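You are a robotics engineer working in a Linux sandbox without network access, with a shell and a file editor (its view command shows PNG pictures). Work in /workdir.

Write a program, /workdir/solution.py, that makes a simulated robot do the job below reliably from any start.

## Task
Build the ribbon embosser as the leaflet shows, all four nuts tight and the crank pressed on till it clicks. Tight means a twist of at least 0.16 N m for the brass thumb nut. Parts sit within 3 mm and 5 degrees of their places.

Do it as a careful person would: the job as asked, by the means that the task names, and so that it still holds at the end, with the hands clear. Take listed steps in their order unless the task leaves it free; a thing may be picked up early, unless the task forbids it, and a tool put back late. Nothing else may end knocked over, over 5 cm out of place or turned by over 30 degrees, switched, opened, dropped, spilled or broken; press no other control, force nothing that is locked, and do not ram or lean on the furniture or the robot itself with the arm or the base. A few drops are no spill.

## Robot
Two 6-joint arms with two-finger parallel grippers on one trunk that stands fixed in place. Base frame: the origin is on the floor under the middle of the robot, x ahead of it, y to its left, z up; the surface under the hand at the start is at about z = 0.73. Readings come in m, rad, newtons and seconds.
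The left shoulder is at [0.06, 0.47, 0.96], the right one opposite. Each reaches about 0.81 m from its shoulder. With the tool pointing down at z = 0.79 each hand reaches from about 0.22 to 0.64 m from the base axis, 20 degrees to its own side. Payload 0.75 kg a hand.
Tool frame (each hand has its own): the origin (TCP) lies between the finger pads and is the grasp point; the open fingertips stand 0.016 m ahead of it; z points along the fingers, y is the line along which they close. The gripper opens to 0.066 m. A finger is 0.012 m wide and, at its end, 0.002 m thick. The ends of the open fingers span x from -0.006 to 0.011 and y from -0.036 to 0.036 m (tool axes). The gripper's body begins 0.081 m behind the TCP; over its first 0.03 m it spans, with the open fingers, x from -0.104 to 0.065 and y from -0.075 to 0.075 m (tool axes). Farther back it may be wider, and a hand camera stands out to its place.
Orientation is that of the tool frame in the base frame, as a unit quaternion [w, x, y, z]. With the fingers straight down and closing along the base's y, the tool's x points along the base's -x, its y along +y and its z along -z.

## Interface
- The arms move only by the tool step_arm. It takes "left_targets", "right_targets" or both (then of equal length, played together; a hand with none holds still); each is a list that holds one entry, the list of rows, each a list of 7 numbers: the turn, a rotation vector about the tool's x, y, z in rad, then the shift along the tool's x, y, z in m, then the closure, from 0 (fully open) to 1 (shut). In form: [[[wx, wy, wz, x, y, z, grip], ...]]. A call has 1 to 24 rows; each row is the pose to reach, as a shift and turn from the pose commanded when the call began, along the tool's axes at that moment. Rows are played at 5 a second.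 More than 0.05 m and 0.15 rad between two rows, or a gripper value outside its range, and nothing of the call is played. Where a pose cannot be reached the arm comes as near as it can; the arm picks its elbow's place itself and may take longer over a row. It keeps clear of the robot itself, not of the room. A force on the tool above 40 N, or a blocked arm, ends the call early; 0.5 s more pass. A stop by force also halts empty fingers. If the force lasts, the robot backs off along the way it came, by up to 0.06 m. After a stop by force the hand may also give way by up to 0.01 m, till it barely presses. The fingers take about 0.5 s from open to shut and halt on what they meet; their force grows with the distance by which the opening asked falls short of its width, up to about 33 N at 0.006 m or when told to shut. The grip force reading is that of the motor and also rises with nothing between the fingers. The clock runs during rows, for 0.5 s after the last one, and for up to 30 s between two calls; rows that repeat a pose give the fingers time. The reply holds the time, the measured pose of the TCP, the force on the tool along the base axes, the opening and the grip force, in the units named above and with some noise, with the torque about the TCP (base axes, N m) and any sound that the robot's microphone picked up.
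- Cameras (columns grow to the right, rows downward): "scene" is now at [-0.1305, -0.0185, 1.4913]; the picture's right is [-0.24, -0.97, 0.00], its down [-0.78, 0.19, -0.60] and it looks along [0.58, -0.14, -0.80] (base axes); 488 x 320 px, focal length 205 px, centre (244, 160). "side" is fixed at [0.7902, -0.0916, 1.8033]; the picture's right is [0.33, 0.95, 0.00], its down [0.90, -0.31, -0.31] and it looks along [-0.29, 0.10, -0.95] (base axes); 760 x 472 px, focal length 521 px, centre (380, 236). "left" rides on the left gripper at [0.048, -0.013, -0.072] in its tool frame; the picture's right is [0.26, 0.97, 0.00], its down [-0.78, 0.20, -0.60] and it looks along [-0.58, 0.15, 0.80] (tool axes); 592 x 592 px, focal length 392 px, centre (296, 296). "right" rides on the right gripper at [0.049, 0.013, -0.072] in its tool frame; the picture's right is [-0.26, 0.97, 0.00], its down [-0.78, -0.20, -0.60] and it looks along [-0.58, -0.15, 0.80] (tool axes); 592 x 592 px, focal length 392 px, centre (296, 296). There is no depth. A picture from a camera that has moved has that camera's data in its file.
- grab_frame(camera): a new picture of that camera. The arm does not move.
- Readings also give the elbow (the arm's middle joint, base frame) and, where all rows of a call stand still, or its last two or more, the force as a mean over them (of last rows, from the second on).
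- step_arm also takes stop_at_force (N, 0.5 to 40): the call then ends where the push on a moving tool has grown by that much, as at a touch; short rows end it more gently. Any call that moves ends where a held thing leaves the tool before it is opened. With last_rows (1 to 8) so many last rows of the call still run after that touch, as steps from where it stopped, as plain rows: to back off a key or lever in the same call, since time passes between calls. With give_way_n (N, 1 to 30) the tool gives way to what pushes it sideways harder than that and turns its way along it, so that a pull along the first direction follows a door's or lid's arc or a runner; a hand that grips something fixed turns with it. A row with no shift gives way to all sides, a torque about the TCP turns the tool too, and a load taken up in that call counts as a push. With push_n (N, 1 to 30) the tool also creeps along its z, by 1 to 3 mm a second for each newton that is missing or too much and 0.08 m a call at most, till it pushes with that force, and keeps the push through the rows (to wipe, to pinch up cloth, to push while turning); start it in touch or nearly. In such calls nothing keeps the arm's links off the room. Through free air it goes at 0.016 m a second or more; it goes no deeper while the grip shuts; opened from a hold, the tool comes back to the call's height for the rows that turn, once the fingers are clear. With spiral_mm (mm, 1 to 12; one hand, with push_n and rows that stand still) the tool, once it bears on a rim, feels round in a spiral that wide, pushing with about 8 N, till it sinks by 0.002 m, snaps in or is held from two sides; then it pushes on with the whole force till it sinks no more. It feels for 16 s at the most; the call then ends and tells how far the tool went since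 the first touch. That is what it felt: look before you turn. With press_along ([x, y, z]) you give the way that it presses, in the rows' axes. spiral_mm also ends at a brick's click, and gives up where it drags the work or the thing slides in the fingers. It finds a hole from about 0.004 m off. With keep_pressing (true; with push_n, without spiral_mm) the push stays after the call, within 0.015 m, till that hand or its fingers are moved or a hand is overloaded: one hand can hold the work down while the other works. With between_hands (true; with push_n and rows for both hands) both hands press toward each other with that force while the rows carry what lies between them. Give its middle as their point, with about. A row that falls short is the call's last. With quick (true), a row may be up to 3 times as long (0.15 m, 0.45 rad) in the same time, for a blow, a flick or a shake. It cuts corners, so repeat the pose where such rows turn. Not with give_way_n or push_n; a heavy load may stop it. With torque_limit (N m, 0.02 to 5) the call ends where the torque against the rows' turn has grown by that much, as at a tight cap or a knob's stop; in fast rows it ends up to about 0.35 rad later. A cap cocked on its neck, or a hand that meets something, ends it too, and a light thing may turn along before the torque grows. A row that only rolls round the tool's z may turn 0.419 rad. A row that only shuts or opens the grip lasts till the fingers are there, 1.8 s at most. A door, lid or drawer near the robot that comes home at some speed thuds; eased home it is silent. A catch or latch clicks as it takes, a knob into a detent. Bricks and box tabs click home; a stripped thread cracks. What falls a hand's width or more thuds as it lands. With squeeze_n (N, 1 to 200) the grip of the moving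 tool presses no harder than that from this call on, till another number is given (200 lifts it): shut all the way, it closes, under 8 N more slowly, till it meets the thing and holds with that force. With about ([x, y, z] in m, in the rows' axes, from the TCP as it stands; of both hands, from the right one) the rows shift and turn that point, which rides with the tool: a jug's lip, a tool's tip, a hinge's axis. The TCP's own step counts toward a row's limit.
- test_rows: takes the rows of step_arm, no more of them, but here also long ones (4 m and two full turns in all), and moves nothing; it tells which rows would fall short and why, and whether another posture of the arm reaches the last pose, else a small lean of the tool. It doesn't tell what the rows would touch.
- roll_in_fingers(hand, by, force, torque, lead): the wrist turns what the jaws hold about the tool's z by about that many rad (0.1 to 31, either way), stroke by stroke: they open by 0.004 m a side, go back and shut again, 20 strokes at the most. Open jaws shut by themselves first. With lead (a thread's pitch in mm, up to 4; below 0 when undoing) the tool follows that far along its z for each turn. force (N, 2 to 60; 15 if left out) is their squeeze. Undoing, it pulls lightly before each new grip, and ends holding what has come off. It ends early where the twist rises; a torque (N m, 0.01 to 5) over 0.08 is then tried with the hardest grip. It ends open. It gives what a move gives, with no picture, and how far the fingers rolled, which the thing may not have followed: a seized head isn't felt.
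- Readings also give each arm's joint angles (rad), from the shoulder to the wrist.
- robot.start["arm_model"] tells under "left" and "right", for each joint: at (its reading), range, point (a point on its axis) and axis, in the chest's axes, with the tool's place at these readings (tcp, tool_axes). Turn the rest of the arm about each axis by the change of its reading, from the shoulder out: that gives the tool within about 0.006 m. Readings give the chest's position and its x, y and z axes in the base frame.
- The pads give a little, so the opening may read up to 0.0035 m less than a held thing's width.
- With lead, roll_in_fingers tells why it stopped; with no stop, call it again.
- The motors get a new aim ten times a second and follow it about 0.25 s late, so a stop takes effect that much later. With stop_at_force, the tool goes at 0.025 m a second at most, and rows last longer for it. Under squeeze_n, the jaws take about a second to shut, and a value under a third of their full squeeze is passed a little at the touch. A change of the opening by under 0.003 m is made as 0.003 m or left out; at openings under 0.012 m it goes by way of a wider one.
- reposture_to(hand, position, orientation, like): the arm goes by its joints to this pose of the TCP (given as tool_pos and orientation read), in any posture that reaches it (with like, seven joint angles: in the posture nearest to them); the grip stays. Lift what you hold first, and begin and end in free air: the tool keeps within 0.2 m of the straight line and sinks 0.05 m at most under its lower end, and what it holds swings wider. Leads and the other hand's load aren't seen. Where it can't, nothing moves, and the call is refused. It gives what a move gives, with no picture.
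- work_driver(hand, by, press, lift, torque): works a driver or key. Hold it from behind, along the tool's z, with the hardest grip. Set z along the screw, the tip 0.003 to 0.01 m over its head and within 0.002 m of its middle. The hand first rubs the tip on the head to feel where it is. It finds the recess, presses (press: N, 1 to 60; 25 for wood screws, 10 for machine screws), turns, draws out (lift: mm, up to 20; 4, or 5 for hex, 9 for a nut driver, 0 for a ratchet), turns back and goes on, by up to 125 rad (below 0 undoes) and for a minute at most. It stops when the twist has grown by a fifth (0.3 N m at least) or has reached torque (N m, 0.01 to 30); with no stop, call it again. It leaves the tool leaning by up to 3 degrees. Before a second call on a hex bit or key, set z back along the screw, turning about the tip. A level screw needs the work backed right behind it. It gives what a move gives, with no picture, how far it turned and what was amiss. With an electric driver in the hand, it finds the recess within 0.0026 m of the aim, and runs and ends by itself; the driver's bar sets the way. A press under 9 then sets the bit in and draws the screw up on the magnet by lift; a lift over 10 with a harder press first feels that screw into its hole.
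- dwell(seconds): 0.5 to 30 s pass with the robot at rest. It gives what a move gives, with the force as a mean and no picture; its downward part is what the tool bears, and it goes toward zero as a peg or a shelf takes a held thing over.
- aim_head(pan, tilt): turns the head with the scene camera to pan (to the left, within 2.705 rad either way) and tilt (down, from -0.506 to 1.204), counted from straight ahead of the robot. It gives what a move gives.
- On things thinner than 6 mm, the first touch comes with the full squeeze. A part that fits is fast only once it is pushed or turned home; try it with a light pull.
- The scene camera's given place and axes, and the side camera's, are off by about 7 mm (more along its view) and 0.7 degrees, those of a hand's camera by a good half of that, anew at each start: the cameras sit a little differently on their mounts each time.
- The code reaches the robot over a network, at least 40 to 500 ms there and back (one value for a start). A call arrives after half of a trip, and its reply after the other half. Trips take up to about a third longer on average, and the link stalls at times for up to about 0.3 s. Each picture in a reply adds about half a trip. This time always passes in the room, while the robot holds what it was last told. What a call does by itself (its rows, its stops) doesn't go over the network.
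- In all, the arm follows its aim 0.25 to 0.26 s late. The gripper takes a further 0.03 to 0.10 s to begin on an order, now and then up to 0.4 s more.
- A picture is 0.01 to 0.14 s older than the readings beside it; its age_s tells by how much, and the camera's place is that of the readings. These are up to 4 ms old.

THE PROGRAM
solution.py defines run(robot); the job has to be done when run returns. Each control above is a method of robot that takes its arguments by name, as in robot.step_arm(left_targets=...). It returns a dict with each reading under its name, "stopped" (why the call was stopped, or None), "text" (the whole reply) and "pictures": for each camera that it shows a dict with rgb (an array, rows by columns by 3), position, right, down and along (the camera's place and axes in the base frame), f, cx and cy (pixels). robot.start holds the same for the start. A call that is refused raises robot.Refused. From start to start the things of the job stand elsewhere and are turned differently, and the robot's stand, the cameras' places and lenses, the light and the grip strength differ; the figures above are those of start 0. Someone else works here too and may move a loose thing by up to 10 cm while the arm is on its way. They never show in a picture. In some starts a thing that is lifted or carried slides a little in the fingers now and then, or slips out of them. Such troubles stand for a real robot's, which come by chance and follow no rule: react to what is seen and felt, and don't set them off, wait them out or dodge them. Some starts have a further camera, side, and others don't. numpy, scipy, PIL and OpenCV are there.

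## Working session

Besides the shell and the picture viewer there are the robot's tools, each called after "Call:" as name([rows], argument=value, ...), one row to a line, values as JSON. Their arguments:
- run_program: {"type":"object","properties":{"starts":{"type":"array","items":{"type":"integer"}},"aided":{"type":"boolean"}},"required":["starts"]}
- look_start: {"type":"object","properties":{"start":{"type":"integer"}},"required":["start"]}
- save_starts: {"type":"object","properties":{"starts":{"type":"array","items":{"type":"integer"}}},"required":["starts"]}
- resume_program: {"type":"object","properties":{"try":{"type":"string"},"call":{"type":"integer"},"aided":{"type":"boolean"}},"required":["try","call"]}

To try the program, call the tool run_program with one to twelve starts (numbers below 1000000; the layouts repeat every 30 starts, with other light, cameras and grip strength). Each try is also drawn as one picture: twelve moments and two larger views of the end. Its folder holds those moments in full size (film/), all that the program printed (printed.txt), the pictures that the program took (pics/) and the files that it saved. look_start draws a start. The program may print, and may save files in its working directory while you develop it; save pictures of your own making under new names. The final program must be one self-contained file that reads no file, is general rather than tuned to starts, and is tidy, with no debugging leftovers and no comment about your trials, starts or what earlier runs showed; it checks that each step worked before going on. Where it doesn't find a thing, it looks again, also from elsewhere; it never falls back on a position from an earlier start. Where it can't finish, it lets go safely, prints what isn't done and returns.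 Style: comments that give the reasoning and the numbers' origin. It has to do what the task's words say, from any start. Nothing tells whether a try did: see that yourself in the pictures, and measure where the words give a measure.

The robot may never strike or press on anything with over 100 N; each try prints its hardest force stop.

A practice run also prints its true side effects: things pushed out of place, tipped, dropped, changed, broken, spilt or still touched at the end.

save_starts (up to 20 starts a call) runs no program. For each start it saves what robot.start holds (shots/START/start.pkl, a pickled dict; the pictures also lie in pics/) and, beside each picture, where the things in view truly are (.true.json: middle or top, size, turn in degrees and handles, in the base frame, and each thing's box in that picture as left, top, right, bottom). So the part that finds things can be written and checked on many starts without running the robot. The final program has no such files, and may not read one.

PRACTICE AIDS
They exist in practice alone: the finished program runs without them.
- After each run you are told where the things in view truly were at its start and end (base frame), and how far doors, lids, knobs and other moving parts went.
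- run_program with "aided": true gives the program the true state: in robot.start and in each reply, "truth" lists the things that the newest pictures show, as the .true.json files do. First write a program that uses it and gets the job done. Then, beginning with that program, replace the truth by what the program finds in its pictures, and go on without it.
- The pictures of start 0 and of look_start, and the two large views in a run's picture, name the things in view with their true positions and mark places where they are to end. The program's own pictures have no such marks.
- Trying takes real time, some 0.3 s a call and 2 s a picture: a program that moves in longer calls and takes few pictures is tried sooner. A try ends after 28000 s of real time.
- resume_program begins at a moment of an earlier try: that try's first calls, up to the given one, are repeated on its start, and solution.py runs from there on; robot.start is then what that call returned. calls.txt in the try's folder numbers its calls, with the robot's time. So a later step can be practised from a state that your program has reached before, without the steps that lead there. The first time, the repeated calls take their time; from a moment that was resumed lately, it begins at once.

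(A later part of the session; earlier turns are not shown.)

```bash
cd /workdir; cat src/f_arm.py src/h_bench.py
```

```text
# ---------------------------------------------------------------- the arms
# Joints: waist, shoulder, elbow, forearm roll, wrist pitch, wrist roll. Lengths and ranges are those
# of robot.start["arm_model"], the ranges less a margin for the commands' lead.

UPPER_ARM, FOREARM, HAND = np.array([0.0595, 0, 0.3]), 0.3, 0.1998
LOWEST = np.array([-3.0, -1.7, 0.45, -2.95, 0.15, -2.98])      # short of a straight elbow and wrist
HIGHEST = np.array([3.0, 1.205, 3.0, 2.95, 2.1, 2.98])
FAST, SLOW, GENTLE = 35 * MM, 10 * MM, 3 * MM                   # a row's length, at five rows a second
STIFFNESS = np.array([65, 240, 240, 50, 50, 12.0])            # N m / rad, from torque readings against lag


class Trouble(Exception):
    """Something didn't go as planned; whoever catches this looks again and tries anew."""


def strain(q):
    """A cost for postures near the ends of the joints' ranges, infinite beyond them."""
    room = np.minimum(q - LOWEST, HIGHEST - q)
    cost = (np.clip(1 - room / [0.2, 0.1, 0.35, 0.3, 0.35, 0.2], 0, 1) ** 2).sum(-1)
    return np.where((room >= 0).all(-1), cost, np.inf)


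class Arm:
    """Poses are where the tool truly is: the readings with the calibrated errors taken out."""

    def __init__(self, robot, side):
        self.robot, self.side, self.sign = robot, side, 1 if side == "left" else -1
        chest = pose(robot.start["chest position"], np.array(robot.start["chest axes"]).T)
        self.shoulder = chest @ pose(robot.start["arm_model"][side]["point"][1])
        self.errors = np.zeros(12)          # offsets of the six joints, then a twist of the fingers
        self.mount = from_twist(np.array(CAMERA_MOUNTS[side]))
        self.trim = np.zeros((2, 6))        # what has been learnt about sag and friction, see lead
        self.push = np.zeros(6)             # where each command stands in its joint's play, -1 to 1
        self.opening, self.held = FULL_OPENING, None
        self.read(robot.start)
        self.command = self.aim = self.q
        self.stated_mount = inv(self.by_readings(self.q)) @ View(robot.start["pictures"][side]).given

    def by_readings(self, q):
        q = np.moveaxis(q, -1, 0)
        return (self.shoulder @ spins(2, q[0]) @ spins(1, q[1]) @ pose(UPPER_ARM) @ spins(1, q[2]) @ pose(FOREARM * Z)
                @ spins(2, q[3]) @ spins(1, q[4]) @ spins(2, q[5]) @ pose(HAND * Z))

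    def readings_for(self, T):
        """The joint readings for a pose, elbow up; out of reach, the elbow comes out straight."""
        T = inv(self.shoulder) @ T
        x, y, z = np.moveaxis(T[..., :3, 3] - HAND * T[..., :3, 2], -1, 0)
        upper, kink = np.linalg.norm(UPPER_ARM), np.arctan2(UPPER_ARM[0], UPPER_ARM[2])
        bend = np.arccos(np.clip((x * x + y * y + z * z - upper ** 2 - FOREARM ** 2) / (2 * upper * FOREARM), -1, 1))
        waist = np.arctan2(y, x)
        lean = np.arctan2(np.hypot(x, y), z) - np.arctan2(FOREARM * np.sin(bend), upper + FOREARM * np.cos(bend))
        W = spins(1, -lean - bend) @ spins(2, -waist) @ T
        return np.stack([waist, lean - kink, bend + kink, np.arctan2(W[..., 1, 2], W[..., 0, 2]),
                         np.arccos(np.clip(W[..., 2, 2], -1, 1)), np.arctan2(W[..., 2, 1], -W[..., 2, 0])], -1)

    def tool(self, q, errors=None):
        errors = self.errors if errors is None else errors
        return self.by_readings(q + errors[:6]) @ from_twist(errors[6:])

    def joints(self, T):
        q = self.readings_for(T @ inv(from_twist(self.errors[6:]))) - self.errors[:6]
        q[..., 2] -= 1.0 * (q[..., 2] + self.errors[2] < 0.2)         # keep what is out of reach out of range
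        return (q + np.pi) % (2 * np.pi) - np.pi

    @property
    def pose(self):
        return self.tool(self.q)

    def read(self, reply):
        # The position is read more finely than the joints, and these more finely than the quaternion.
        q = np.array(reply[self.side + "_joint angles"])[[0, 1, 3, 4, 5, 6]]
        q[[0, 3, 5]] *= -self.sign
        self.q = self.readings_for(pose(reply[self.side + "_tool_pos"], self.by_readings(q)[:3, :3]))
        self.width = reply[self.side + "_gripper_width"]
        self.reply = reply

    def reposture(self, q):
        """Goes to a posture by an absolute command, from which the relative ones then count."""
        T = self.by_readings(q)
        like = np.insert(q * np.where(np.isin(range(6), (0, 3, 5)), -self.sign, 1), 2, 0)
        self.read(self.robot.reposture_to(hand=self.side, position=T[:3, 3].tolist(), like=like.tolist(),
                                          orientation=np.roll(Rotation.from_matrix(T[:3, :3]).as_quat(), 1).tolist()))
        self.command = self.aim = q

    def divided(self, path, step, angle):
        """A joint path with points put in, so that the tool moves and turns no more than that between two."""
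        fine = [path[0]]
        for a, b in zip(path, path[1:]):
            poses = self.by_readings(np.linspace(a, b, 5))
            moves = np.array([apart(A, B) for A, B in zip(poses, poses[1:])]).max(0) * 4
            fine += list(np.linspace(a, b, int(np.ceil(max(moves[0] / step, moves[1] / angle, 1))) + 1)[1:])
        return np.array(fine)

    def play(self, commands, **options):
        """Sends joint commands as rows. True if all were played."""
        commands = self.divided([self.command, *commands], 0.047, 0.14)[1:]
        grip = float(np.clip(1 - self.opening / FULL_OPENING, 0, 1))
        for k in range(0, len(commands), 24):
            origin = inv(self.by_readings(self.command))
            rows = [[*to_twist(origin @ T).tolist(), grip] for T in self.by_readings(commands[k:k + 24])]
            self.read(self.robot.step_arm(**{self.side + "_targets": [rows]}, **options))
            self.command = commands[k:k + 24][-1]
            if self.reply["stopped"] or "out of reach" in self.reply["text"]:
                self.command = self.aim = self.q        # the robot now counts from where it is
                return False
        return True

    def lead(self, q):
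        """What a command must add to a joint angle against sag, and against friction while it grows.

        Both were measured by moving the joints to and fro; the shoulder's grow with the reach.
        """
        reach = 0.306 * np.sin(q[1] + 0.196) + FOREARM * np.sin(q[1] + q[2])
        sag = [0, -37 * reach, -8.5 * np.sin(q[1] + q[2]), 6.5 * np.sin(q[3]) * np.sin(q[4]), 0, 0]
        return np.array([sag, [3.0, 4 + 24 * reach, 7.5, 3.0, 3.5, 3.0]]) * 1e-3 + self.trim

    def follow(self, *legs, free=True, **options):
        """Moves along joint paths, each given with the length of its rows.

        Friction acts like play in each joint, so the command leads in the direction of travel.
        What is still missing at the end of a move in free air goes to improve the lead.
        """
        commands, last = [], self.q
        for path, step in legs:
            for q in self.divided([last, *path], step, 4 * step)[1:]:
                self.push = np.clip(self.push + (q - last) / 0.002, -1, 1)
                sag, friction = self.lead(q)
                commands.append(q + sag + self.push * friction)
                last = q
        self.aim = last
        done = self.play(commands + commands[-1:] * (len(commands) > 2), **options)
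        if done and free:
            rest = np.clip(self.aim - self.q, -0.012, 0.012)
            limits = np.array([[6, 30, 25, 8, 12, 6], [1.5, 6, 4, 1.5, 2, 1.5]]) * 1e-3
            self.trim = np.clip(self.trim + [0.55 * rest, 0.15 * self.push * rest], -limits, limits)
        return done

    def line(self, T, start=None):
        """The joint path that takes the tool straight to a pose."""
        start = self.pose if start is None else start
        distance, angle = apart(start, T)
        shares = np.linspace(0, 1, int(max(distance / (8 * MM), angle / 0.06)) + 2)
        path = self.joints(np.array([between(start, T, share) for share in shares]))
        if (path < LOWEST - 0.06).any() or (path > HIGHEST + 0.02).any() or np.abs(np.diff(path, axis=0)).max() > 0.6:
            raise Trouble("a straight move would leave the %s arm's reach" % self.side)
        return path[1:]

    def miss(self):
        """From the tool to where it is meant to be."""
        return self.tool(self.aim)[:3, 3] - self.pose[:3, 3]

    def slopes(self, q):
        """How fast the fingertips shift and turn with each joint: six rows of six."""
        T, moved = self.tool(q), self.tool(q + 1e-5 * np.eye(6))
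        turns = Rotation.from_matrix(moved[:, :3, :3] @ T[:3, :3].T).as_rotvec()
        return np.c_[apply(moved, TIP[None])[:, 0] - apply(T, TIP), turns] / 1e-5

    def leaning(self, T, force, torque=(0, 0, 0), rows=4):
        """Commands under which the fingertips, held back at a pose, come to exert a force and a torque.

        Merely aiming beyond the pose would also push sideways, since the joints yield unequally.
        """
        self.aim = self.joints(T)
        bend = self.slopes(self.aim) @ np.r_[force, torque] / STIFFNESS
        sag, friction = self.lead(self.aim)
        self.push = np.clip(bend / friction, -1, 1)
        return list(np.linspace(self.command, self.aim + sag + self.push * friction + bend, rows + 1)[1:])

    def press(self, T, force, torque=(0, 0, 0)):
        return self.play(self.leaning(T, force, torque))

    def grip(self, opening, **options):
        """Opens the fingers that far, or shuts them with 0."""
        self.opening = opening
        self.play([self.command] * 2, **options)

    def look(self):
        """A picture from the hand, with the calibrated pose of the camera and the fingers masked."""
        view = View(self.robot.grab_frame(camera=self.side)["pictures"][self.side])
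        self.q = view.q = self.readings_for(view.given @ inv(self.stated_mount))
        view.camera = self.pose @ self.mount
        view.hand = fingers(self.width), self.pose
        view.free = 1.0 - cv2.dilate(view.cover(*view.hand), np.ones((7, 7))).astype(np.float32)
        return view


# ---------------------------------------------------------------- the bench: what is known, and looking

DOWN = pose(axes=np.diag([-1.0, 1.0, -1.0]))       # fingers straight down, the hand camera looking ahead
TABLE_HEIGHT = 0.73                                # from the task's description; the pictures refine it


class Thing:
    def __init__(self, kind, T):
        self.kind, self.pose, self.seat = kind, T, None
        self.setbacks = np.zeros(len(kind.grips))       # by grip: a cost for having failed

    @property
    def middle(self):
        return apply(self.pose, self.kind.middle)


class Bench:
    def __init__(self, robot):
        self.robot = robot
        self.arms = [Arm(robot, side) for side in ("left", "right")]
        self.frame = None
        self.things = []
        self.sightings = []         # of the frame: (arm, joints, its pose in the camera, weights)

    # ------------------------------------------------------------ moving about

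    def placed(self, without=()):
        """The solids of the parts that aren't in a hand, with their poses."""
        return [(t.kind.solid, t.pose if t.seat is None else self.frame @ t.seat) for t in self.things
                if t not in without and not any(arm.held and arm.held[0] is t for arm in self.arms)]

    def relief(self, without=()):
        floor = apply(self.frame, TABLE_TOP * MM * Z)[2]
        return Relief(floor, [(FRAME, self.frame), (SURROUNDINGS, self.frame)] + self.placed(without))

    @staticmethod
    def sweep(arm):
        """Points on the fingers, as they are and as they are told to be, and on what they hold."""
        if arm.held:
            thing, in_hand = arm.held
            return np.r_[finger_points(arm.width), apply(in_hand, thing.kind.points)]
        return np.r_[finger_points(arm.width), finger_points(arm.opening)]

    @staticmethod
    def parking(arm):
        """High on its own side, where the other arm never comes."""
        return arm.joints(pose([0.31, 0.46 * arm.sign, 1.03]) @ DOWN)

    def park(self, arm):
        if np.abs(arm.q - self.parking(arm)).max() > 0.1:
            self.travel(arm, self.parking(arm), alone=False)

    def travel(self, arm, q, alone=True):
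        if alone:
            self.park(self.arms[arm is self.arms[0]])
        if not arm.follow(*route(arm, self.relief(), q, self.sweep(arm))):
            raise Trouble("the %s arm was stopped on its way" % arm.side)

    def viewpoint(self, arm, target, distance, elevation, heading=0.0):
        """A free posture from which the hand camera sees a point, about as asked: (cost, joints).

        heading is the direction of view, counted from that in which the shoulder sees the point.
        """
        toward = target - arm.shoulder[:3, 3]
        bearing = np.arctan2(toward[1], toward[0])
        swivel, lean, roll, farther = np.array(list(itertools.product(
            np.arange(-3, 4) * 20 * DEG, np.arange(-1, 5) * 15 * DEG, np.arange(-5, 6) * 30 * DEG, (1, 1.25, 1.6)))).T
        tools = spins(2, bearing + swivel) @ spins(1, -lean) @ DOWN @ spins(2, roll)
        cameras = tools @ arm.mount
        sight = cameras[:, :3, :3] @ unit(np.array([0, -0.2, 1]))       # just above the fingertips
        eyes = target - sight * (distance * farther)[:, None]
        tools[:, :3, 3] = eyes - cameras[:, :3, 3]
        q = arm.joints(tools)
        askew = np.angle(np.exp(1j * (np.arctan2(sight[:, 1], sight[:, 0]) - bearing - heading)))
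        cost = (strain(q) + np.abs(np.arcsin(-sight[:, 2]) - elevation) / (20 * DEG) + 3 * (farther - 1)
                + np.abs(askew) * np.cos(elevation) / (20 * DEG) + 0.1 * np.abs(q - arm.q).sum(1))
        relief, points = self.relief(), self.sweep(arm)
        for k in np.argsort(cost)[:min(300, np.isfinite(cost).sum())]:
            ray = np.linspace(target - 0.04 * sight[k], eyes[k], 80)
            if relief.clear(tools[k], points, 2) and (ray[:, 2] > relief.at(ray)).all():
                return cost[k], q[k]
        return np.inf, None

    def look_at(self, arm, target, distance, elevation, heading=0.0):
        arm.opening = FULL_OPENING
        q = self.viewpoint(arm, target, distance, elevation, heading)[1]
        if q is None:
            raise Trouble("the %s hand has no place to look from" % arm.side)
        self.travel(arm, q)
        return arm.look()

    # ------------------------------------------------------------ the frame, and calibration

    def spot_frame(self):
        """Sets the frame roughly: it is the largest teal patch within reach that the head sees."""
        for pan, tilt in ((0, 0.9), (0.4, 0.9), (-0.4, 0.9), (0, 0.6)):
            self.robot.aim_head(pan=pan, tilt=tilt)
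            view = View(self.robot.grab_frame(camera="scene")["pictures"]["scene"])
            r, g, b = np.moveaxis(cv2.blur(view.rgb, (3, 3)) + 5, 2, 0)
            teal = (np.minimum(g, b) > 1.35 * r) & (np.abs(np.log(b / g)) < 0.22)
            _, _, stats, centres = cv2.connectedComponentsWithStats(teal.astype(np.uint8))
            places = view.on_level(centres, TABLE_HEIGHT + 0.04)
            areas = stats[:, 4] * (np.linalg.norm(places - view.camera[:3, 3], axis=1) / view.f) ** 2
            areas[0] = 0
            areas[(np.abs(places[:, :2] - [0.5, 0]) > [0.25, 0.45]).any(1)] = 0
            if areas.max() > 0.008:         # half of its base plate
                self.frame = pose([*places[areas.argmax(), :2], TABLE_HEIGHT - TABLE_TOP * MM])
                return
        raise Trouble("the frame is nowhere to be seen")

    def mount_camera(self, arm):
        """Finds where the camera sits on the hand, from the fingers at three openings."""
        prior = spread(np.eye(4), np.array([3, 3, 5.5]) * MM, 0.5 * DEG)
        usual, error, good = inv(from_twist(np.array(CAMERA_MOUNTS[arm.side]))), np.eye(4), 0
        for opening in (FULL_OPENING, 40 * MM, 14 * MM, FULL_OPENING, 50 * MM, 28 * MM):
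            arm.grip(opening)
            view = arm.look()
            view.camera, view.free = np.eye(4), np.ones_like(view.free)
            solid = Solid.joined([(fingers(arm.width), usual)])
            fit = find(view, solid, error, prior, slack=6, worth=2000)
            if fit.score < 0.55:            # far off: try again from where that has led
                fit = find(view, solid, fit.pose, prior, slack=6, worth=2000)
            if fit.score > 0.48:
                error, prior, good = fit.pose, fit.information / (1 if good else 20), good + 1
                arm.mount = inv(error @ usual)
            if good == 3:
                return
        raise Trouble("the %s hand's camera doesn't make out the fingers" % arm.side)

    def in_the_way(self, arm):
        """What hides parts of the frame from a hand's camera."""
        built = [(t.kind.solid, self.frame @ t.seat) for t in self.things if t.seat is not None]
        return built + ([(arm.held[0].kind.solid, arm.pose @ arm.held[1])] if arm.held else [])

    def frame_as_seen(self, arm, view, place):
        """The frame's pose as a picture has it, which takes out what error the calibration leaves near that place."""
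        middle = pose(place)
        prior = spread(self.frame @ middle, np.array([1.5, 1.5, 0.6]) * MM, 0.1 * DEG)
        fit = find(view, Solid.joined([(FRAME, inv(middle))]), self.frame @ middle, prior, self.in_the_way(arm), slack=3)
        return fit.pose @ inv(middle) if fit.score > 0.3 and fit.count > 100 else self.frame

    def sight_frame(self, arm, view, shift=2.5 * MM, angle=0.6 * DEG, guesses=None):
        """Notes the frame's pose in a picture, for calibrating. False if it isn't made out."""
        guesses = [self.frame] if guesses is None else guesses
        prior = spread(self.frame, shift, angle)
        if len(guesses) > 1:
            guesses = sorted(guesses, key=lambda T: -scan(view, FRAME, T, prior, slack=8, draws=4000)[0])[:3]
        fit = max((find(view, FRAME, T, prior, self.in_the_way(arm), worth=200) for T in guesses), key=lambda fit: fit.score)
        if fit.score < 0.4 or fit.count < 120:
            return False
        # Beside the fit's own error, encoder steps and play put the hand 0.5 mm and 0.12 degrees off.
        hand = inv(fit.pose) @ arm.pose
        carry = np.block([[hand[:3, :3], np.zeros((3, 3))], [np.cross(hand[:3, 3], hand[:3, :3].T).T, hand[:3, :3]]])
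        noise = np.linalg.inv(fit.information) + (carry * np.repeat([0.12 * DEG, 0.5 * MM], 3) ** 2) @ carry.T
        self.sightings.append((arm, view.q, inv(view.camera) @ fit.pose, np.linalg.inv(np.linalg.cholesky(noise))))
        return True

    def calibrate(self):
        """Fits the arms' errors and the frame's pose to all sightings of the frame.

        The sizes expected of the errors: a degree or so in the arm's joints and several in the
        wrist's; the frame stands level on the mat.
        """
        level = pose([*self.frame[:2, 3], TABLE_HEIGHT - TABLE_TOP * MM])
        sizes = np.r_[np.tile(np.r_[np.array([1.2, 0.8, 0.8, 3, 2, 5, 0.3, 0.3, 0.3]) * DEG, [0.6 * MM] * 3], 2),
                      0.1 * DEG, 0.1 * DEG, 1.0, 0.05, 0.05, 2 * MM]

        def residuals(x):
            parts, errors = [x], x * sizes
            for k, arm in enumerate(self.arms):
                own = [s[1:] for s in self.sightings if s[0] is arm]
                if own:
                    q, seen, weights = (np.array(column) for column in zip(*own))
                    off = inv(level @ from_twist(errors[24:])) @ arm.tool(q, errors[12 * k:12 * k + 12]) @ arm.mount @ seen
                    twists = np.c_[Rotation.from_matrix(off[:, :3, :3]).as_rotvec(), off[:, :3, 3]]
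                    parts.append((weights @ twists[..., None]).ravel())
            return np.concatenate(parts)

        start = np.r_[self.arms[0].errors, self.arms[1].errors, to_twist(inv(level) @ self.frame)] / sizes
        errors = least_squares(residuals, start, loss="soft_l1", f_scale=2.5, ftol=1e-4).x * sizes
        self.arms[0].errors, self.arms[1].errors = errors[:12], errors[12:24]
        self.frame = level @ from_twist(errors[24:])

    def get_bearings(self, arm):
        """Calibrates one arm on the frame.

        The first looks are taken with the fingers about upright: then the large error in the
        wrist's roll only turns and shifts the frame on the table, which a search can cover.
        """
        seen = 0
        for distance, elevation, heading in ((0.36, 63, 0), (0.3, 63, 25), (0.3, 45, -30), (0.2, 35, 30), (0.27, 80, 0),
                                             (0.36, 50, 15), (0.3, 55, -15), (0.25, 45, 0)):
            view = self.look_at(arm, apply(self.frame, 0.08 * Z), distance, elevation * DEG, heading * DEG)
            if seen:
                found = self.sight_frame(arm, view, (8 if seen < 3 else 3) * MM, (1.5 if seen < 3 else 0.8) * DEG)
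            else:
                self.mount_camera(arm)
                arm.grip(FULL_OPENING)
                found = self.sight_frame(arm, arm.look(), np.array([20, 20, 4]) * MM, np.array([0.7, 0.7, 2]) * DEG,
                                         self.frame @ spins(2, np.arange(-90, 90, 5) * DEG))
            if found:
                seen += 1
                self.calibrate()
            if seen == 5:
                return
        raise Trouble("the %s hand's camera doesn't make out the frame" % arm.side)

    def get_ready(self):
        for arm in self.arms:
            arm.reposture(self.parking(arm))
        self.spot_frame()
        for arm in self.arms:
            self.get_bearings(arm)
```

```bash
cd /workdir; cat src/i_plan.py src/k_handling.py
```

```text
# ---------------------------------------------------------------- choosing arms and grips
# Most seats can only be reached with the hand leaning, and some parts lie on their sides or beyond
# the reach of the arm that has to fit them. So a part may be set down on the way and gripped anew.

APPROACH = 55 * MM          # the empty hand comes and goes along its fingers, from this far
GAPS = (20 * MM, 13 * MM, 7 * MM)   # how much wider than a part the fingers open, where there is room
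STOPOVER_COST = 2.0


class Station:
    """A pose at which a part is taken or left; way leads from there into free air."""

    def __init__(self, T, way, cost=0.0):
        self.pose, self.way, self.cost = T, way, cost


def reach_costs(arm, grips, station):
    """For each grip: how hard it is for the arm to work at a station; infinite if it can't."""
    tools = station.pose @ grips
    costs = np.full(tools.shape[:-2], np.inf)
    wrists = tools[..., :3, 3] - HAND * tools[..., :3, 2]
    hopeful = (tools[..., 2, 2] < -0.1) & (np.linalg.norm(wrists - arm.shoulder[:3, 3], axis=-1) < 0.61)
    tools = tools[hopeful]
    q = arm.joints(np.array([tools, tools @ pose(-APPROACH * Z), pose(station.way) @ tools]))
    smooth = np.abs(q - q[0]).max((0, 2)) < 0.9
    # An upright hand is the surest, and a leaning one sees more with its camera on top.
    costs[hopeful] = (np.where(smooth, strain(q).max(0), np.inf) + 0.8 * (1 + tools[:, 2, 2])
                      + 0.15 * np.maximum(-tools[:, 2, 0], 0))
    return costs


def approach(tools):
    return tools[..., None, :, :] @ np.array([pose(-back * Z) for back in APPROACH * np.linspace(0, 1, 7) ** 1.5])


def squeeze_costs(relief, tools, width, station):
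    """For each tool pose: a cost for little room round the hand at a station, infinite for none.

    The fingers' inner faces need no margin, for the part between them guides them.
    """
    loaded = np.array([pose(share * station.way) for share in np.linspace(0, 1, 8) ** 1.5]) @ tools[:, None]
    costs = 0.3 * (relief.room(approach(tools), finger_points(min(width + GAPS[1], FULL_OPENING)), 0).min(1) < 0)
    for path, opening in ((approach(tools), width + GAPS[2]), (loaded, width + 3 * MM)):
        points = finger_points(opening)
        room = relief.room(path, points, 0).min(1)
        costs += np.where((room > 0) & (relief.room(path, BODY_POINTS, 1).min(1) > 0), 0, np.inf)
        costs += 0.15 * np.clip(1 - room / (3 * MM), 0, 1) + 0.2 * (relief.room(path, BODY_POINTS, 2).min(1) < 0)
        costs += 0.25 * (relief.room(path, points[points[:, 2] < 5 * MM], 1).min(1) < 0)
    return costs


def lift_off(kind, T, cost=0.0):
    return Station(T, (10 * MM + 0.15 * kind.radius) * Z, cost)


def stopovers(frame, relief, thing, count=150):
    """Free places on the mat for a part to rest, upright or as it lies, chiefly between the two arms."""
    kind = thing.kind
    x, y, yaw = np.array(list(itertools.product(range(MAT[0] + 25, 130, 20), range(MAT[2] + 25, MAT[3] - 20, 20),
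                                                np.arange(0, 360, 15) * DEG))).T
    poses = spins(2, yaw)
    poses[:, :3, 3] = np.c_[x, y, np.full(len(x), MAT_TOP)] * MM
    poses = frame @ poses
    order = np.argsort(np.abs(poses[:, 1, 3]) + poses[:, 0, 3] / 2 + 0.2 * np.random.default_rng(0).random(len(x)))
    lying = np.argmax([(kind.symmetries[:, :3, :3] @ rest[2, :3] @ thing.pose[2, :3]).max() for rest in kind.rests])
    stops, level = [], apply(frame, MAT_TOP * MM * Z)[2]
    for rest in {0, lying}:
        places = poses[order[:4000]] @ kind.rests[rest]
        points = apply(places, kind.points)
        free = (np.abs(relief.at(points) - level) < 2 * MM) & (relief.at(points, relief.grown[2]) < level + 14 * MM)
        stops += [lift_off(kind, T, 1.0 * (rest > 0)) for T in places[free.all(1)][:count // (3 if rest else 1)]]
    return stops


def plan(arms, relief, thing, goals, stops=()):
    """The cheapest chain of moves that takes a thing to one of the goals.

    Returns its cost and its first move: (arm, grip's number, symmetry's number, where to). Room is
    costly to check, so it is only checked for chains that would otherwise be the best.
    """
    kind = thing.kind
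    stations = [lift_off(kind, thing.pose), *stops, *goals]
    first_goal = 1 + len(stops)
    variants = np.array([[reach_costs(arm, kind.grips, station) for arm in arms] for station in stations], np.float32)
    costs = variants.min(-1) + (kind.grip_costs + thing.setbacks) / 2        # by station, arm and grip
    fees, checked = np.array([station.cost for station in stations]), {}
    while True:
        to_go = np.array([np.inf] * first_goal + [0] * len(goals))
        for _ in range(3):
            arrive = costs + (to_go + fees)[:, None, None]
            arrive[0] = np.inf
            leave = (costs[:first_goal] + arrive.min(0)).reshape(first_goal, -1)
            to_go[:first_goal] = leave.min(1) + STOPOVER_COST
        if not np.isfinite(to_go[0]):
            return np.inf, None
        chain, here = [], 0
        while here < first_goal:
            a, g = np.unravel_index(leave[here].argmin(), costs.shape[1:])
            chain += [(here, a, g), (int(arrive[:, a, g].argmin()), a, g)]
            here = chain[-1][0]
        unchecked = [key for key in chain if key not in checked]
        if not unchecked:
            _, a, g = chain[0]
            return to_go[0] - STOPOVER_COST, (arms[a], g, checked[chain[0]], stations[chain[1][0]])
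        for key in unchecked:
            station, g, own = stations[key[0]], key[2], variants[key]
            possible = np.isfinite(own)
            before = own.min()
            own[possible] += squeeze_costs(relief, station.pose @ kind.grips[g, possible], kind.widths[g], station)
            checked[key] = own.argmin()
            costs[key] += own.min() - before


def destination(arm, relief, stations):
    """The best of the stations for what the arm holds, as it holds it: (station, the part's pose there)."""
    thing, in_hand = arm.held
    grips = thing.kind.symmetries @ inv(in_hand)
    costs = np.array([reach_costs(arm, grips, station) + station.cost for station in stations])
    best = np.inf, None, None
    for k in np.argsort(costs, axis=None):
        station, symmetry = stations[k // len(grips)], k % len(grips)
        if costs.flat[k] >= best[0]:
            break
        cost = costs.flat[k] + squeeze_costs(relief, station.pose @ grips[[symmetry]], arm.width, station)[0]
        if cost < best[0]:
            best = cost, station, station.pose @ thing.kind.symmetries[symmetry]
    return best[1:]


def widest_opening(relief, tool, width):
    """How far the fingers may open round a part of that width."""
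    for gap in GAPS:
        opening = min(width + gap, FULL_OPENING)
        if relief.room(approach(tool), finger_points(opening), 0).min() > 1 * MM:
            break
    return opening


# ---------------------------------------------------------------- taking and leaving parts

HOVER = 14 * MM         # a part is lined up this far short of its seat's mouth
POKES = np.array([(0, 0), (0, 0), (1, 0), (-1, 0), (0, 0), (0, 1), (0, -1), (1, 1), (-1, -1), (1, -1), (-1, 1),
                  (2, 0), (-2, 0), (0, 2), (0, -2), (0, 0)]) * 1.2 * MM


class Seat:
    """Where a part belongs in the frame.

    It comes in along -axis and meets the mouth depth mm before it is home. It may be let go the
    drops short of home, where the fingers have no room to follow it.
    """

    def __init__(self, kind, name, place, depth, drops=(0,), axis=Z, axes=None):
        self.kind, self.name, self.pose = kind, name, pose(np.array(place) * MM, axes)
        self.depth, self.drops, self.axis = depth * MM, np.array(drops) * MM, axis

    def stations(self, frame):
        axis = frame[:3, :3] @ self.axis
        return [Station(pose(drop * axis) @ frame @ self.pose, (self.depth + HOVER - drop) * axis, drop / (25 * MM))
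                for drop in self.drops]


class Handler(Bench):
    def neighbours(self, thing, frame=None):
        """What may hide a part of this thing."""
        near = [(solid, T) for solid, T in self.placed([thing]) + [(FRAME, self.frame)]
                if np.linalg.norm(apply(T, solid.corners).mean(0) - thing.middle) < 0.14]
        return near if frame is None else [(solid, frame @ inv(self.frame) @ T) for solid, T in near]

    def refit(self, view, thing, shift, angle):
        """Corrects the pose of a lying thing from a close picture. False if it isn't there."""
        prior = spread(thing.pose, np.array([1, 1, 0.6]) * shift, np.array([0.08, 0.08, 1]) * angle)
        fit = find(view, thing.kind.solid, thing.pose, prior, self.neighbours(thing))
        if fit.score > 0.4:
            thing.pose = fit.pose
        return fit.score > 0.4

    def check_hold(self, arm, view):
        """Corrects the held part's pose in the hand.

        It may have slid, or swung round the closing line; a swing is hard to see from some sides,
        so it is believed only if it fits clearly better.
        """
        thing, in_hand = arm.held
        solid, tips = Solid.joined([(thing.kind.solid, pose(-TIP) @ in_hand)]), arm.pose @ pose(TIP)
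        fits = [find(view, solid, tips, spread(np.eye(4), np.array(shift) * MM, np.array(angle) * DEG))
                for shift, angle in (((1.5, 0.4, 1.5), 0.4), ((3, 0.6, 3), (2, 8, 1.5)))]
        fit = fits[fits[1].score > 1.15 * fits[0].score]
        if fit.score < 0.4:
            raise Trouble("the %s isn't seen in the fingers" % thing.kind.name)
        thing.pose = fit.pose @ pose(-TIP) @ in_hand
        arm.held = thing, inv(arm.pose) @ thing.pose

    def take(self, arm, thing, number, symmetry):
        kind = thing.kind
        grip, width = kind.grips[number, symmetry], kind.widths[number]
        thing.setbacks[number] += 0.3
        self.park(self.arms[arm is self.arms[0]])
        arm.opening = widest_opening(self.relief([thing]), thing.pose @ grip, width)
        self.travel(arm, arm.joints(thing.pose @ grip @ pose(-APPROACH * Z)))
        for back, shift, angle in ((25 * MM, 4 * MM, 6 * DEG), (10 * MM, 1.5 * MM, 2 * DEG)):
            if not self.refit(arm.look(), thing, shift, angle):
                raise Trouble("the %s is no longer where it was" % kind.name)
            arm.follow((arm.line(thing.pose @ grip @ pose(-back * Z)), SLOW))
        arm.follow((arm.line(thing.pose @ grip), GENTLE * 1.5), free=False)
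        if np.linalg.norm(arm.miss()) > 1.5 * MM:
            arm.follow((arm.line(thing.pose @ grip), GENTLE), free=False)
        # Shutting centres the part between the fingers and turns it parallel to them.
        off = to_twist(inv(arm.pose) @ thing.pose @ grip) * [1, 1, 0, 1, 0, 1]
        arm.grip(0)
        arm.held = thing, from_twist(off) @ inv(grip)
        thing.seat = None
        if not -5 * MM < arm.width - width < 3 * MM:
            raise Trouble("the fingers didn't shut on the %s as they should" % kind.name)
        arm.follow((arm.line(pose(lift_off(kind, thing.pose).way) @ arm.pose), GENTLE * 1.5), free=False)
        self.check_hold(arm, arm.look())

    def bring(self, arm, T, step=GENTLE * 1.5, free=True):
        """Moves the held part straight to a pose. Returns what is still missing to there."""
        arm.follow((arm.line(T @ inv(arm.held[1])), step), free=free)
        return T[:3, 3] - (arm.pose @ arm.held[1])[:3, 3]

    def let_go(self, arm):
        thing, in_hand = arm.held
        thing.pose = arm.pose @ in_hand
        arm.grip(widest_opening(self.relief(), arm.pose, arm.width + 1 * MM))
        arm.held = None
        arm.follow((arm.line(arm.pose @ pose(-15 * MM * Z)), GENTLE * 1.5), (arm.line(arm.pose @ pose(-APPROACH * Z))[-1:], SLOW))

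    def set_down(self, arm, station, T):
        thing = arm.held[0]
        self.travel(arm, arm.joints(pose(station.way) @ T @ inv(arm.held[1])))
        self.check_hold(arm, arm.look())
        self.bring(arm, pose(5 * MM * Z) @ T)
        self.bring(arm, pose(-2 * MM * Z) @ T, GENTLE, free=False)
        self.let_go(arm)
        thing.pose = T

    def line_up(self, arm, seat, home, height):
        """Brings the held part to that height before its seat, and returns the frame as seen from there."""
        view = arm.look()
        self.check_hold(arm, view)
        frame = self.frame_as_seen(arm, view, seat.pose[:3, 3] + seat.depth * seat.axis)
        self.bring(arm, frame @ pose(height * seat.axis) @ home)
        return frame

    def enter(self, arm, seat, home, end):
        """Gets the held part into the mouth of its seat. Returns the frame as seen from there.

        A part that lands on the rim stops the soft arm short, and is tried again a little aside.
        """
        across = np.array([X, np.cross(seat.axis, X)])
        deep = max(seat.depth - 8 * MM, end)
        for attempt, aside in enumerate(POKES):
            if attempt % 4 == 0:
                self.line_up(arm, seat, home, seat.depth + 8 * MM)
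                frame = self.line_up(arm, seat, home, seat.depth + 4 * MM)
            axis, start = frame[:3, :3] @ seat.axis, frame @ pose(aside @ across)
            self.bring(arm, start @ pose((seat.depth + 2 * MM) * seat.axis) @ home, GENTLE, free=False)
            miss = self.bring(arm, start @ pose(deep * seat.axis) @ home, GENTLE, free=False)
            log('   poke', aside * 1e3, 'miss', miss * 1e3)
            if deep - miss @ axis < seat.depth - 3.5 * MM:
                return frame
            self.bring(arm, start @ pose((seat.depth + (HOVER if attempt % 4 == 3 else 7 * MM)) * seat.axis) @ home, free=False)
        raise Trouble("the %s doesn't go in" % seat.name)

    def insert(self, arm, seat, home, drop):
        """Slides the held part into its seat, till it is drop short of home."""
        end = drop if drop else -2 * MM
        frame = self.enter(arm, seat, home, end)
        for height in [*np.arange(seat.depth - 28 * MM, end + 5 * MM, -20 * MM), end]:
            miss = self.bring(arm, frame @ pose(height * seat.axis) @ home, GENTLE, free=False)
            log('   insert', round(height * 1e3, 1), 'miss', miss * 1e3)

    def push_home(self, arm, seat, home):
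        """Pushes the held part onto a tight peg, harder step by step, till it is home."""
        self.line_up(arm, seat, home, seat.depth + 6 * MM)
        frame = self.line_up(arm, seat, home, seat.depth)
        axis, goal = frame[:3, :3] @ seat.axis, frame @ home @ inv(arm.held[1])
        self.bring(arm, frame @ pose(9 * MM * seat.axis) @ home, GENTLE, free=False)
        for force in (4, 8, 11, 14, 17, 20, 23, 26):
            height = (arm.pose[:3, 3] - goal[:3, 3]) @ axis
            if height < -0.7 * MM:
                break
            arm.press(pose(height * axis) @ goal, -force * axis)
            log('   push', force, (arm.pose[:3, 3] - goal[:3, 3]) * 1e3, *wrench(arm))
        arm.press(arm.pose, 0 * axis)
        return frame

    def is_home(self, arm, thing, seat, home):
        view = arm.look()
        frame = self.frame_as_seen(arm, view, seat.pose[:3, 3])
        fit = find(view, thing.kind.solid, frame @ home, spread(frame @ home, 2 * MM, 3 * DEG), self.neighbours(thing, frame))
        off = to_twist(inv(home) @ inv(frame) @ fit.pose)
        log('   home?', fit.score, off[:3] / DEG, off[3:] / MM)
        return fit.score > 0.35

    def fit_part(self, seat):
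        while True:
            goals, plans = seat.stations(self.frame), []
            loose = [t for t in self.things if t.kind is seat.kind and t.seat is None]
            for thing in loose:
                plans.append((*plan(self.arms, self.relief([thing]), thing, goals), thing))
            if min(p[0] for p in plans) > STOPOVER_COST + 0.5:
                for thing in loose:
                    relief = self.relief([thing])
                    plans.append((*plan(self.arms, relief, thing, goals, stopovers(self.frame, relief, thing)), thing))
            cost, move, thing = min(plans, key=lambda p: p[0])
            if move is None:
                raise Trouble("the %s can't be brought to its seat" % seat.name)
            arm, number, symmetry, station = move
            log('PLAN', seat.name, round(cost, 2), arm.side, number, 'goal' if station in goals else station.pose[:3, 3] * 1e3)
            self.take(arm, thing, number, symmetry)
            station, T = destination(arm, self.relief(), goals if station in goals else [station])
            if station is None:
                raise Trouble("held askew")
            if station not in goals:
                self.set_down(arm, station, T)
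                continue
            drop = seat.drops[goals.index(station)]
            home = pose(-drop * seat.axis) @ inv(self.frame) @ T
            self.travel(arm, arm.joints(pose(station.way) @ T @ inv(arm.held[1])))
            if seat.kind is NUT:
                return arm, home
            self.push_home(arm, seat, home) if seat.kind is SPRING else self.insert(arm, seat, home, drop)
            self.let_go(arm)
            thing.pose = self.frame @ home
            self.is_home(arm, thing, seat, home)
            thing.seat = home
            return


SIDES = (("left", POST_Y), ("right", -POST_Y))
SEATS = [*(Seat(WHITE, side + " white bearing", (0, y, SLOT_FLOOR), 83, (0, 10, 20)) for side, y in SIDES),
         Seat(PLAIN, "black roller", (0, 0, 38.5), 74, (0, 3)),
         *(Seat(BLACK, side + " black bearing", (0, y, 38.8), 69, (0, 8, 16)) for side, y in SIDES),
         Seat(BRASS, "brass roller", (0, 0, 72.4), 40, (0, 3)),
         *(Seat(BLUE, side + " blue bearing", (0, y, 72.8), 35, (0, 5, 10, 16)) for side, y in SIDES),
         *(Seat(SPRING, side + " spring", (0, y, 87), 21) for side, y in SIDES),
         *(Seat(BAR, side + " bridge bar", (0, y, POST_TOP), 23.3, (0, 6)) for side, y in SIDES),
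         *(Seat(NUT, "%s %s nut" % (end, side), (x, y, 118.2), 12.9) for side, y in SIDES
           for end, x in (("far", STUD_X), ("near", -STUD_X))),
         *(Seat(TRAY, end + " feed table", (x, 0, BASE_TOP), 13.4, (0, 4)) for end, x in (("far", SOCKET_X), ("near", -SOCKET_X)))]
```

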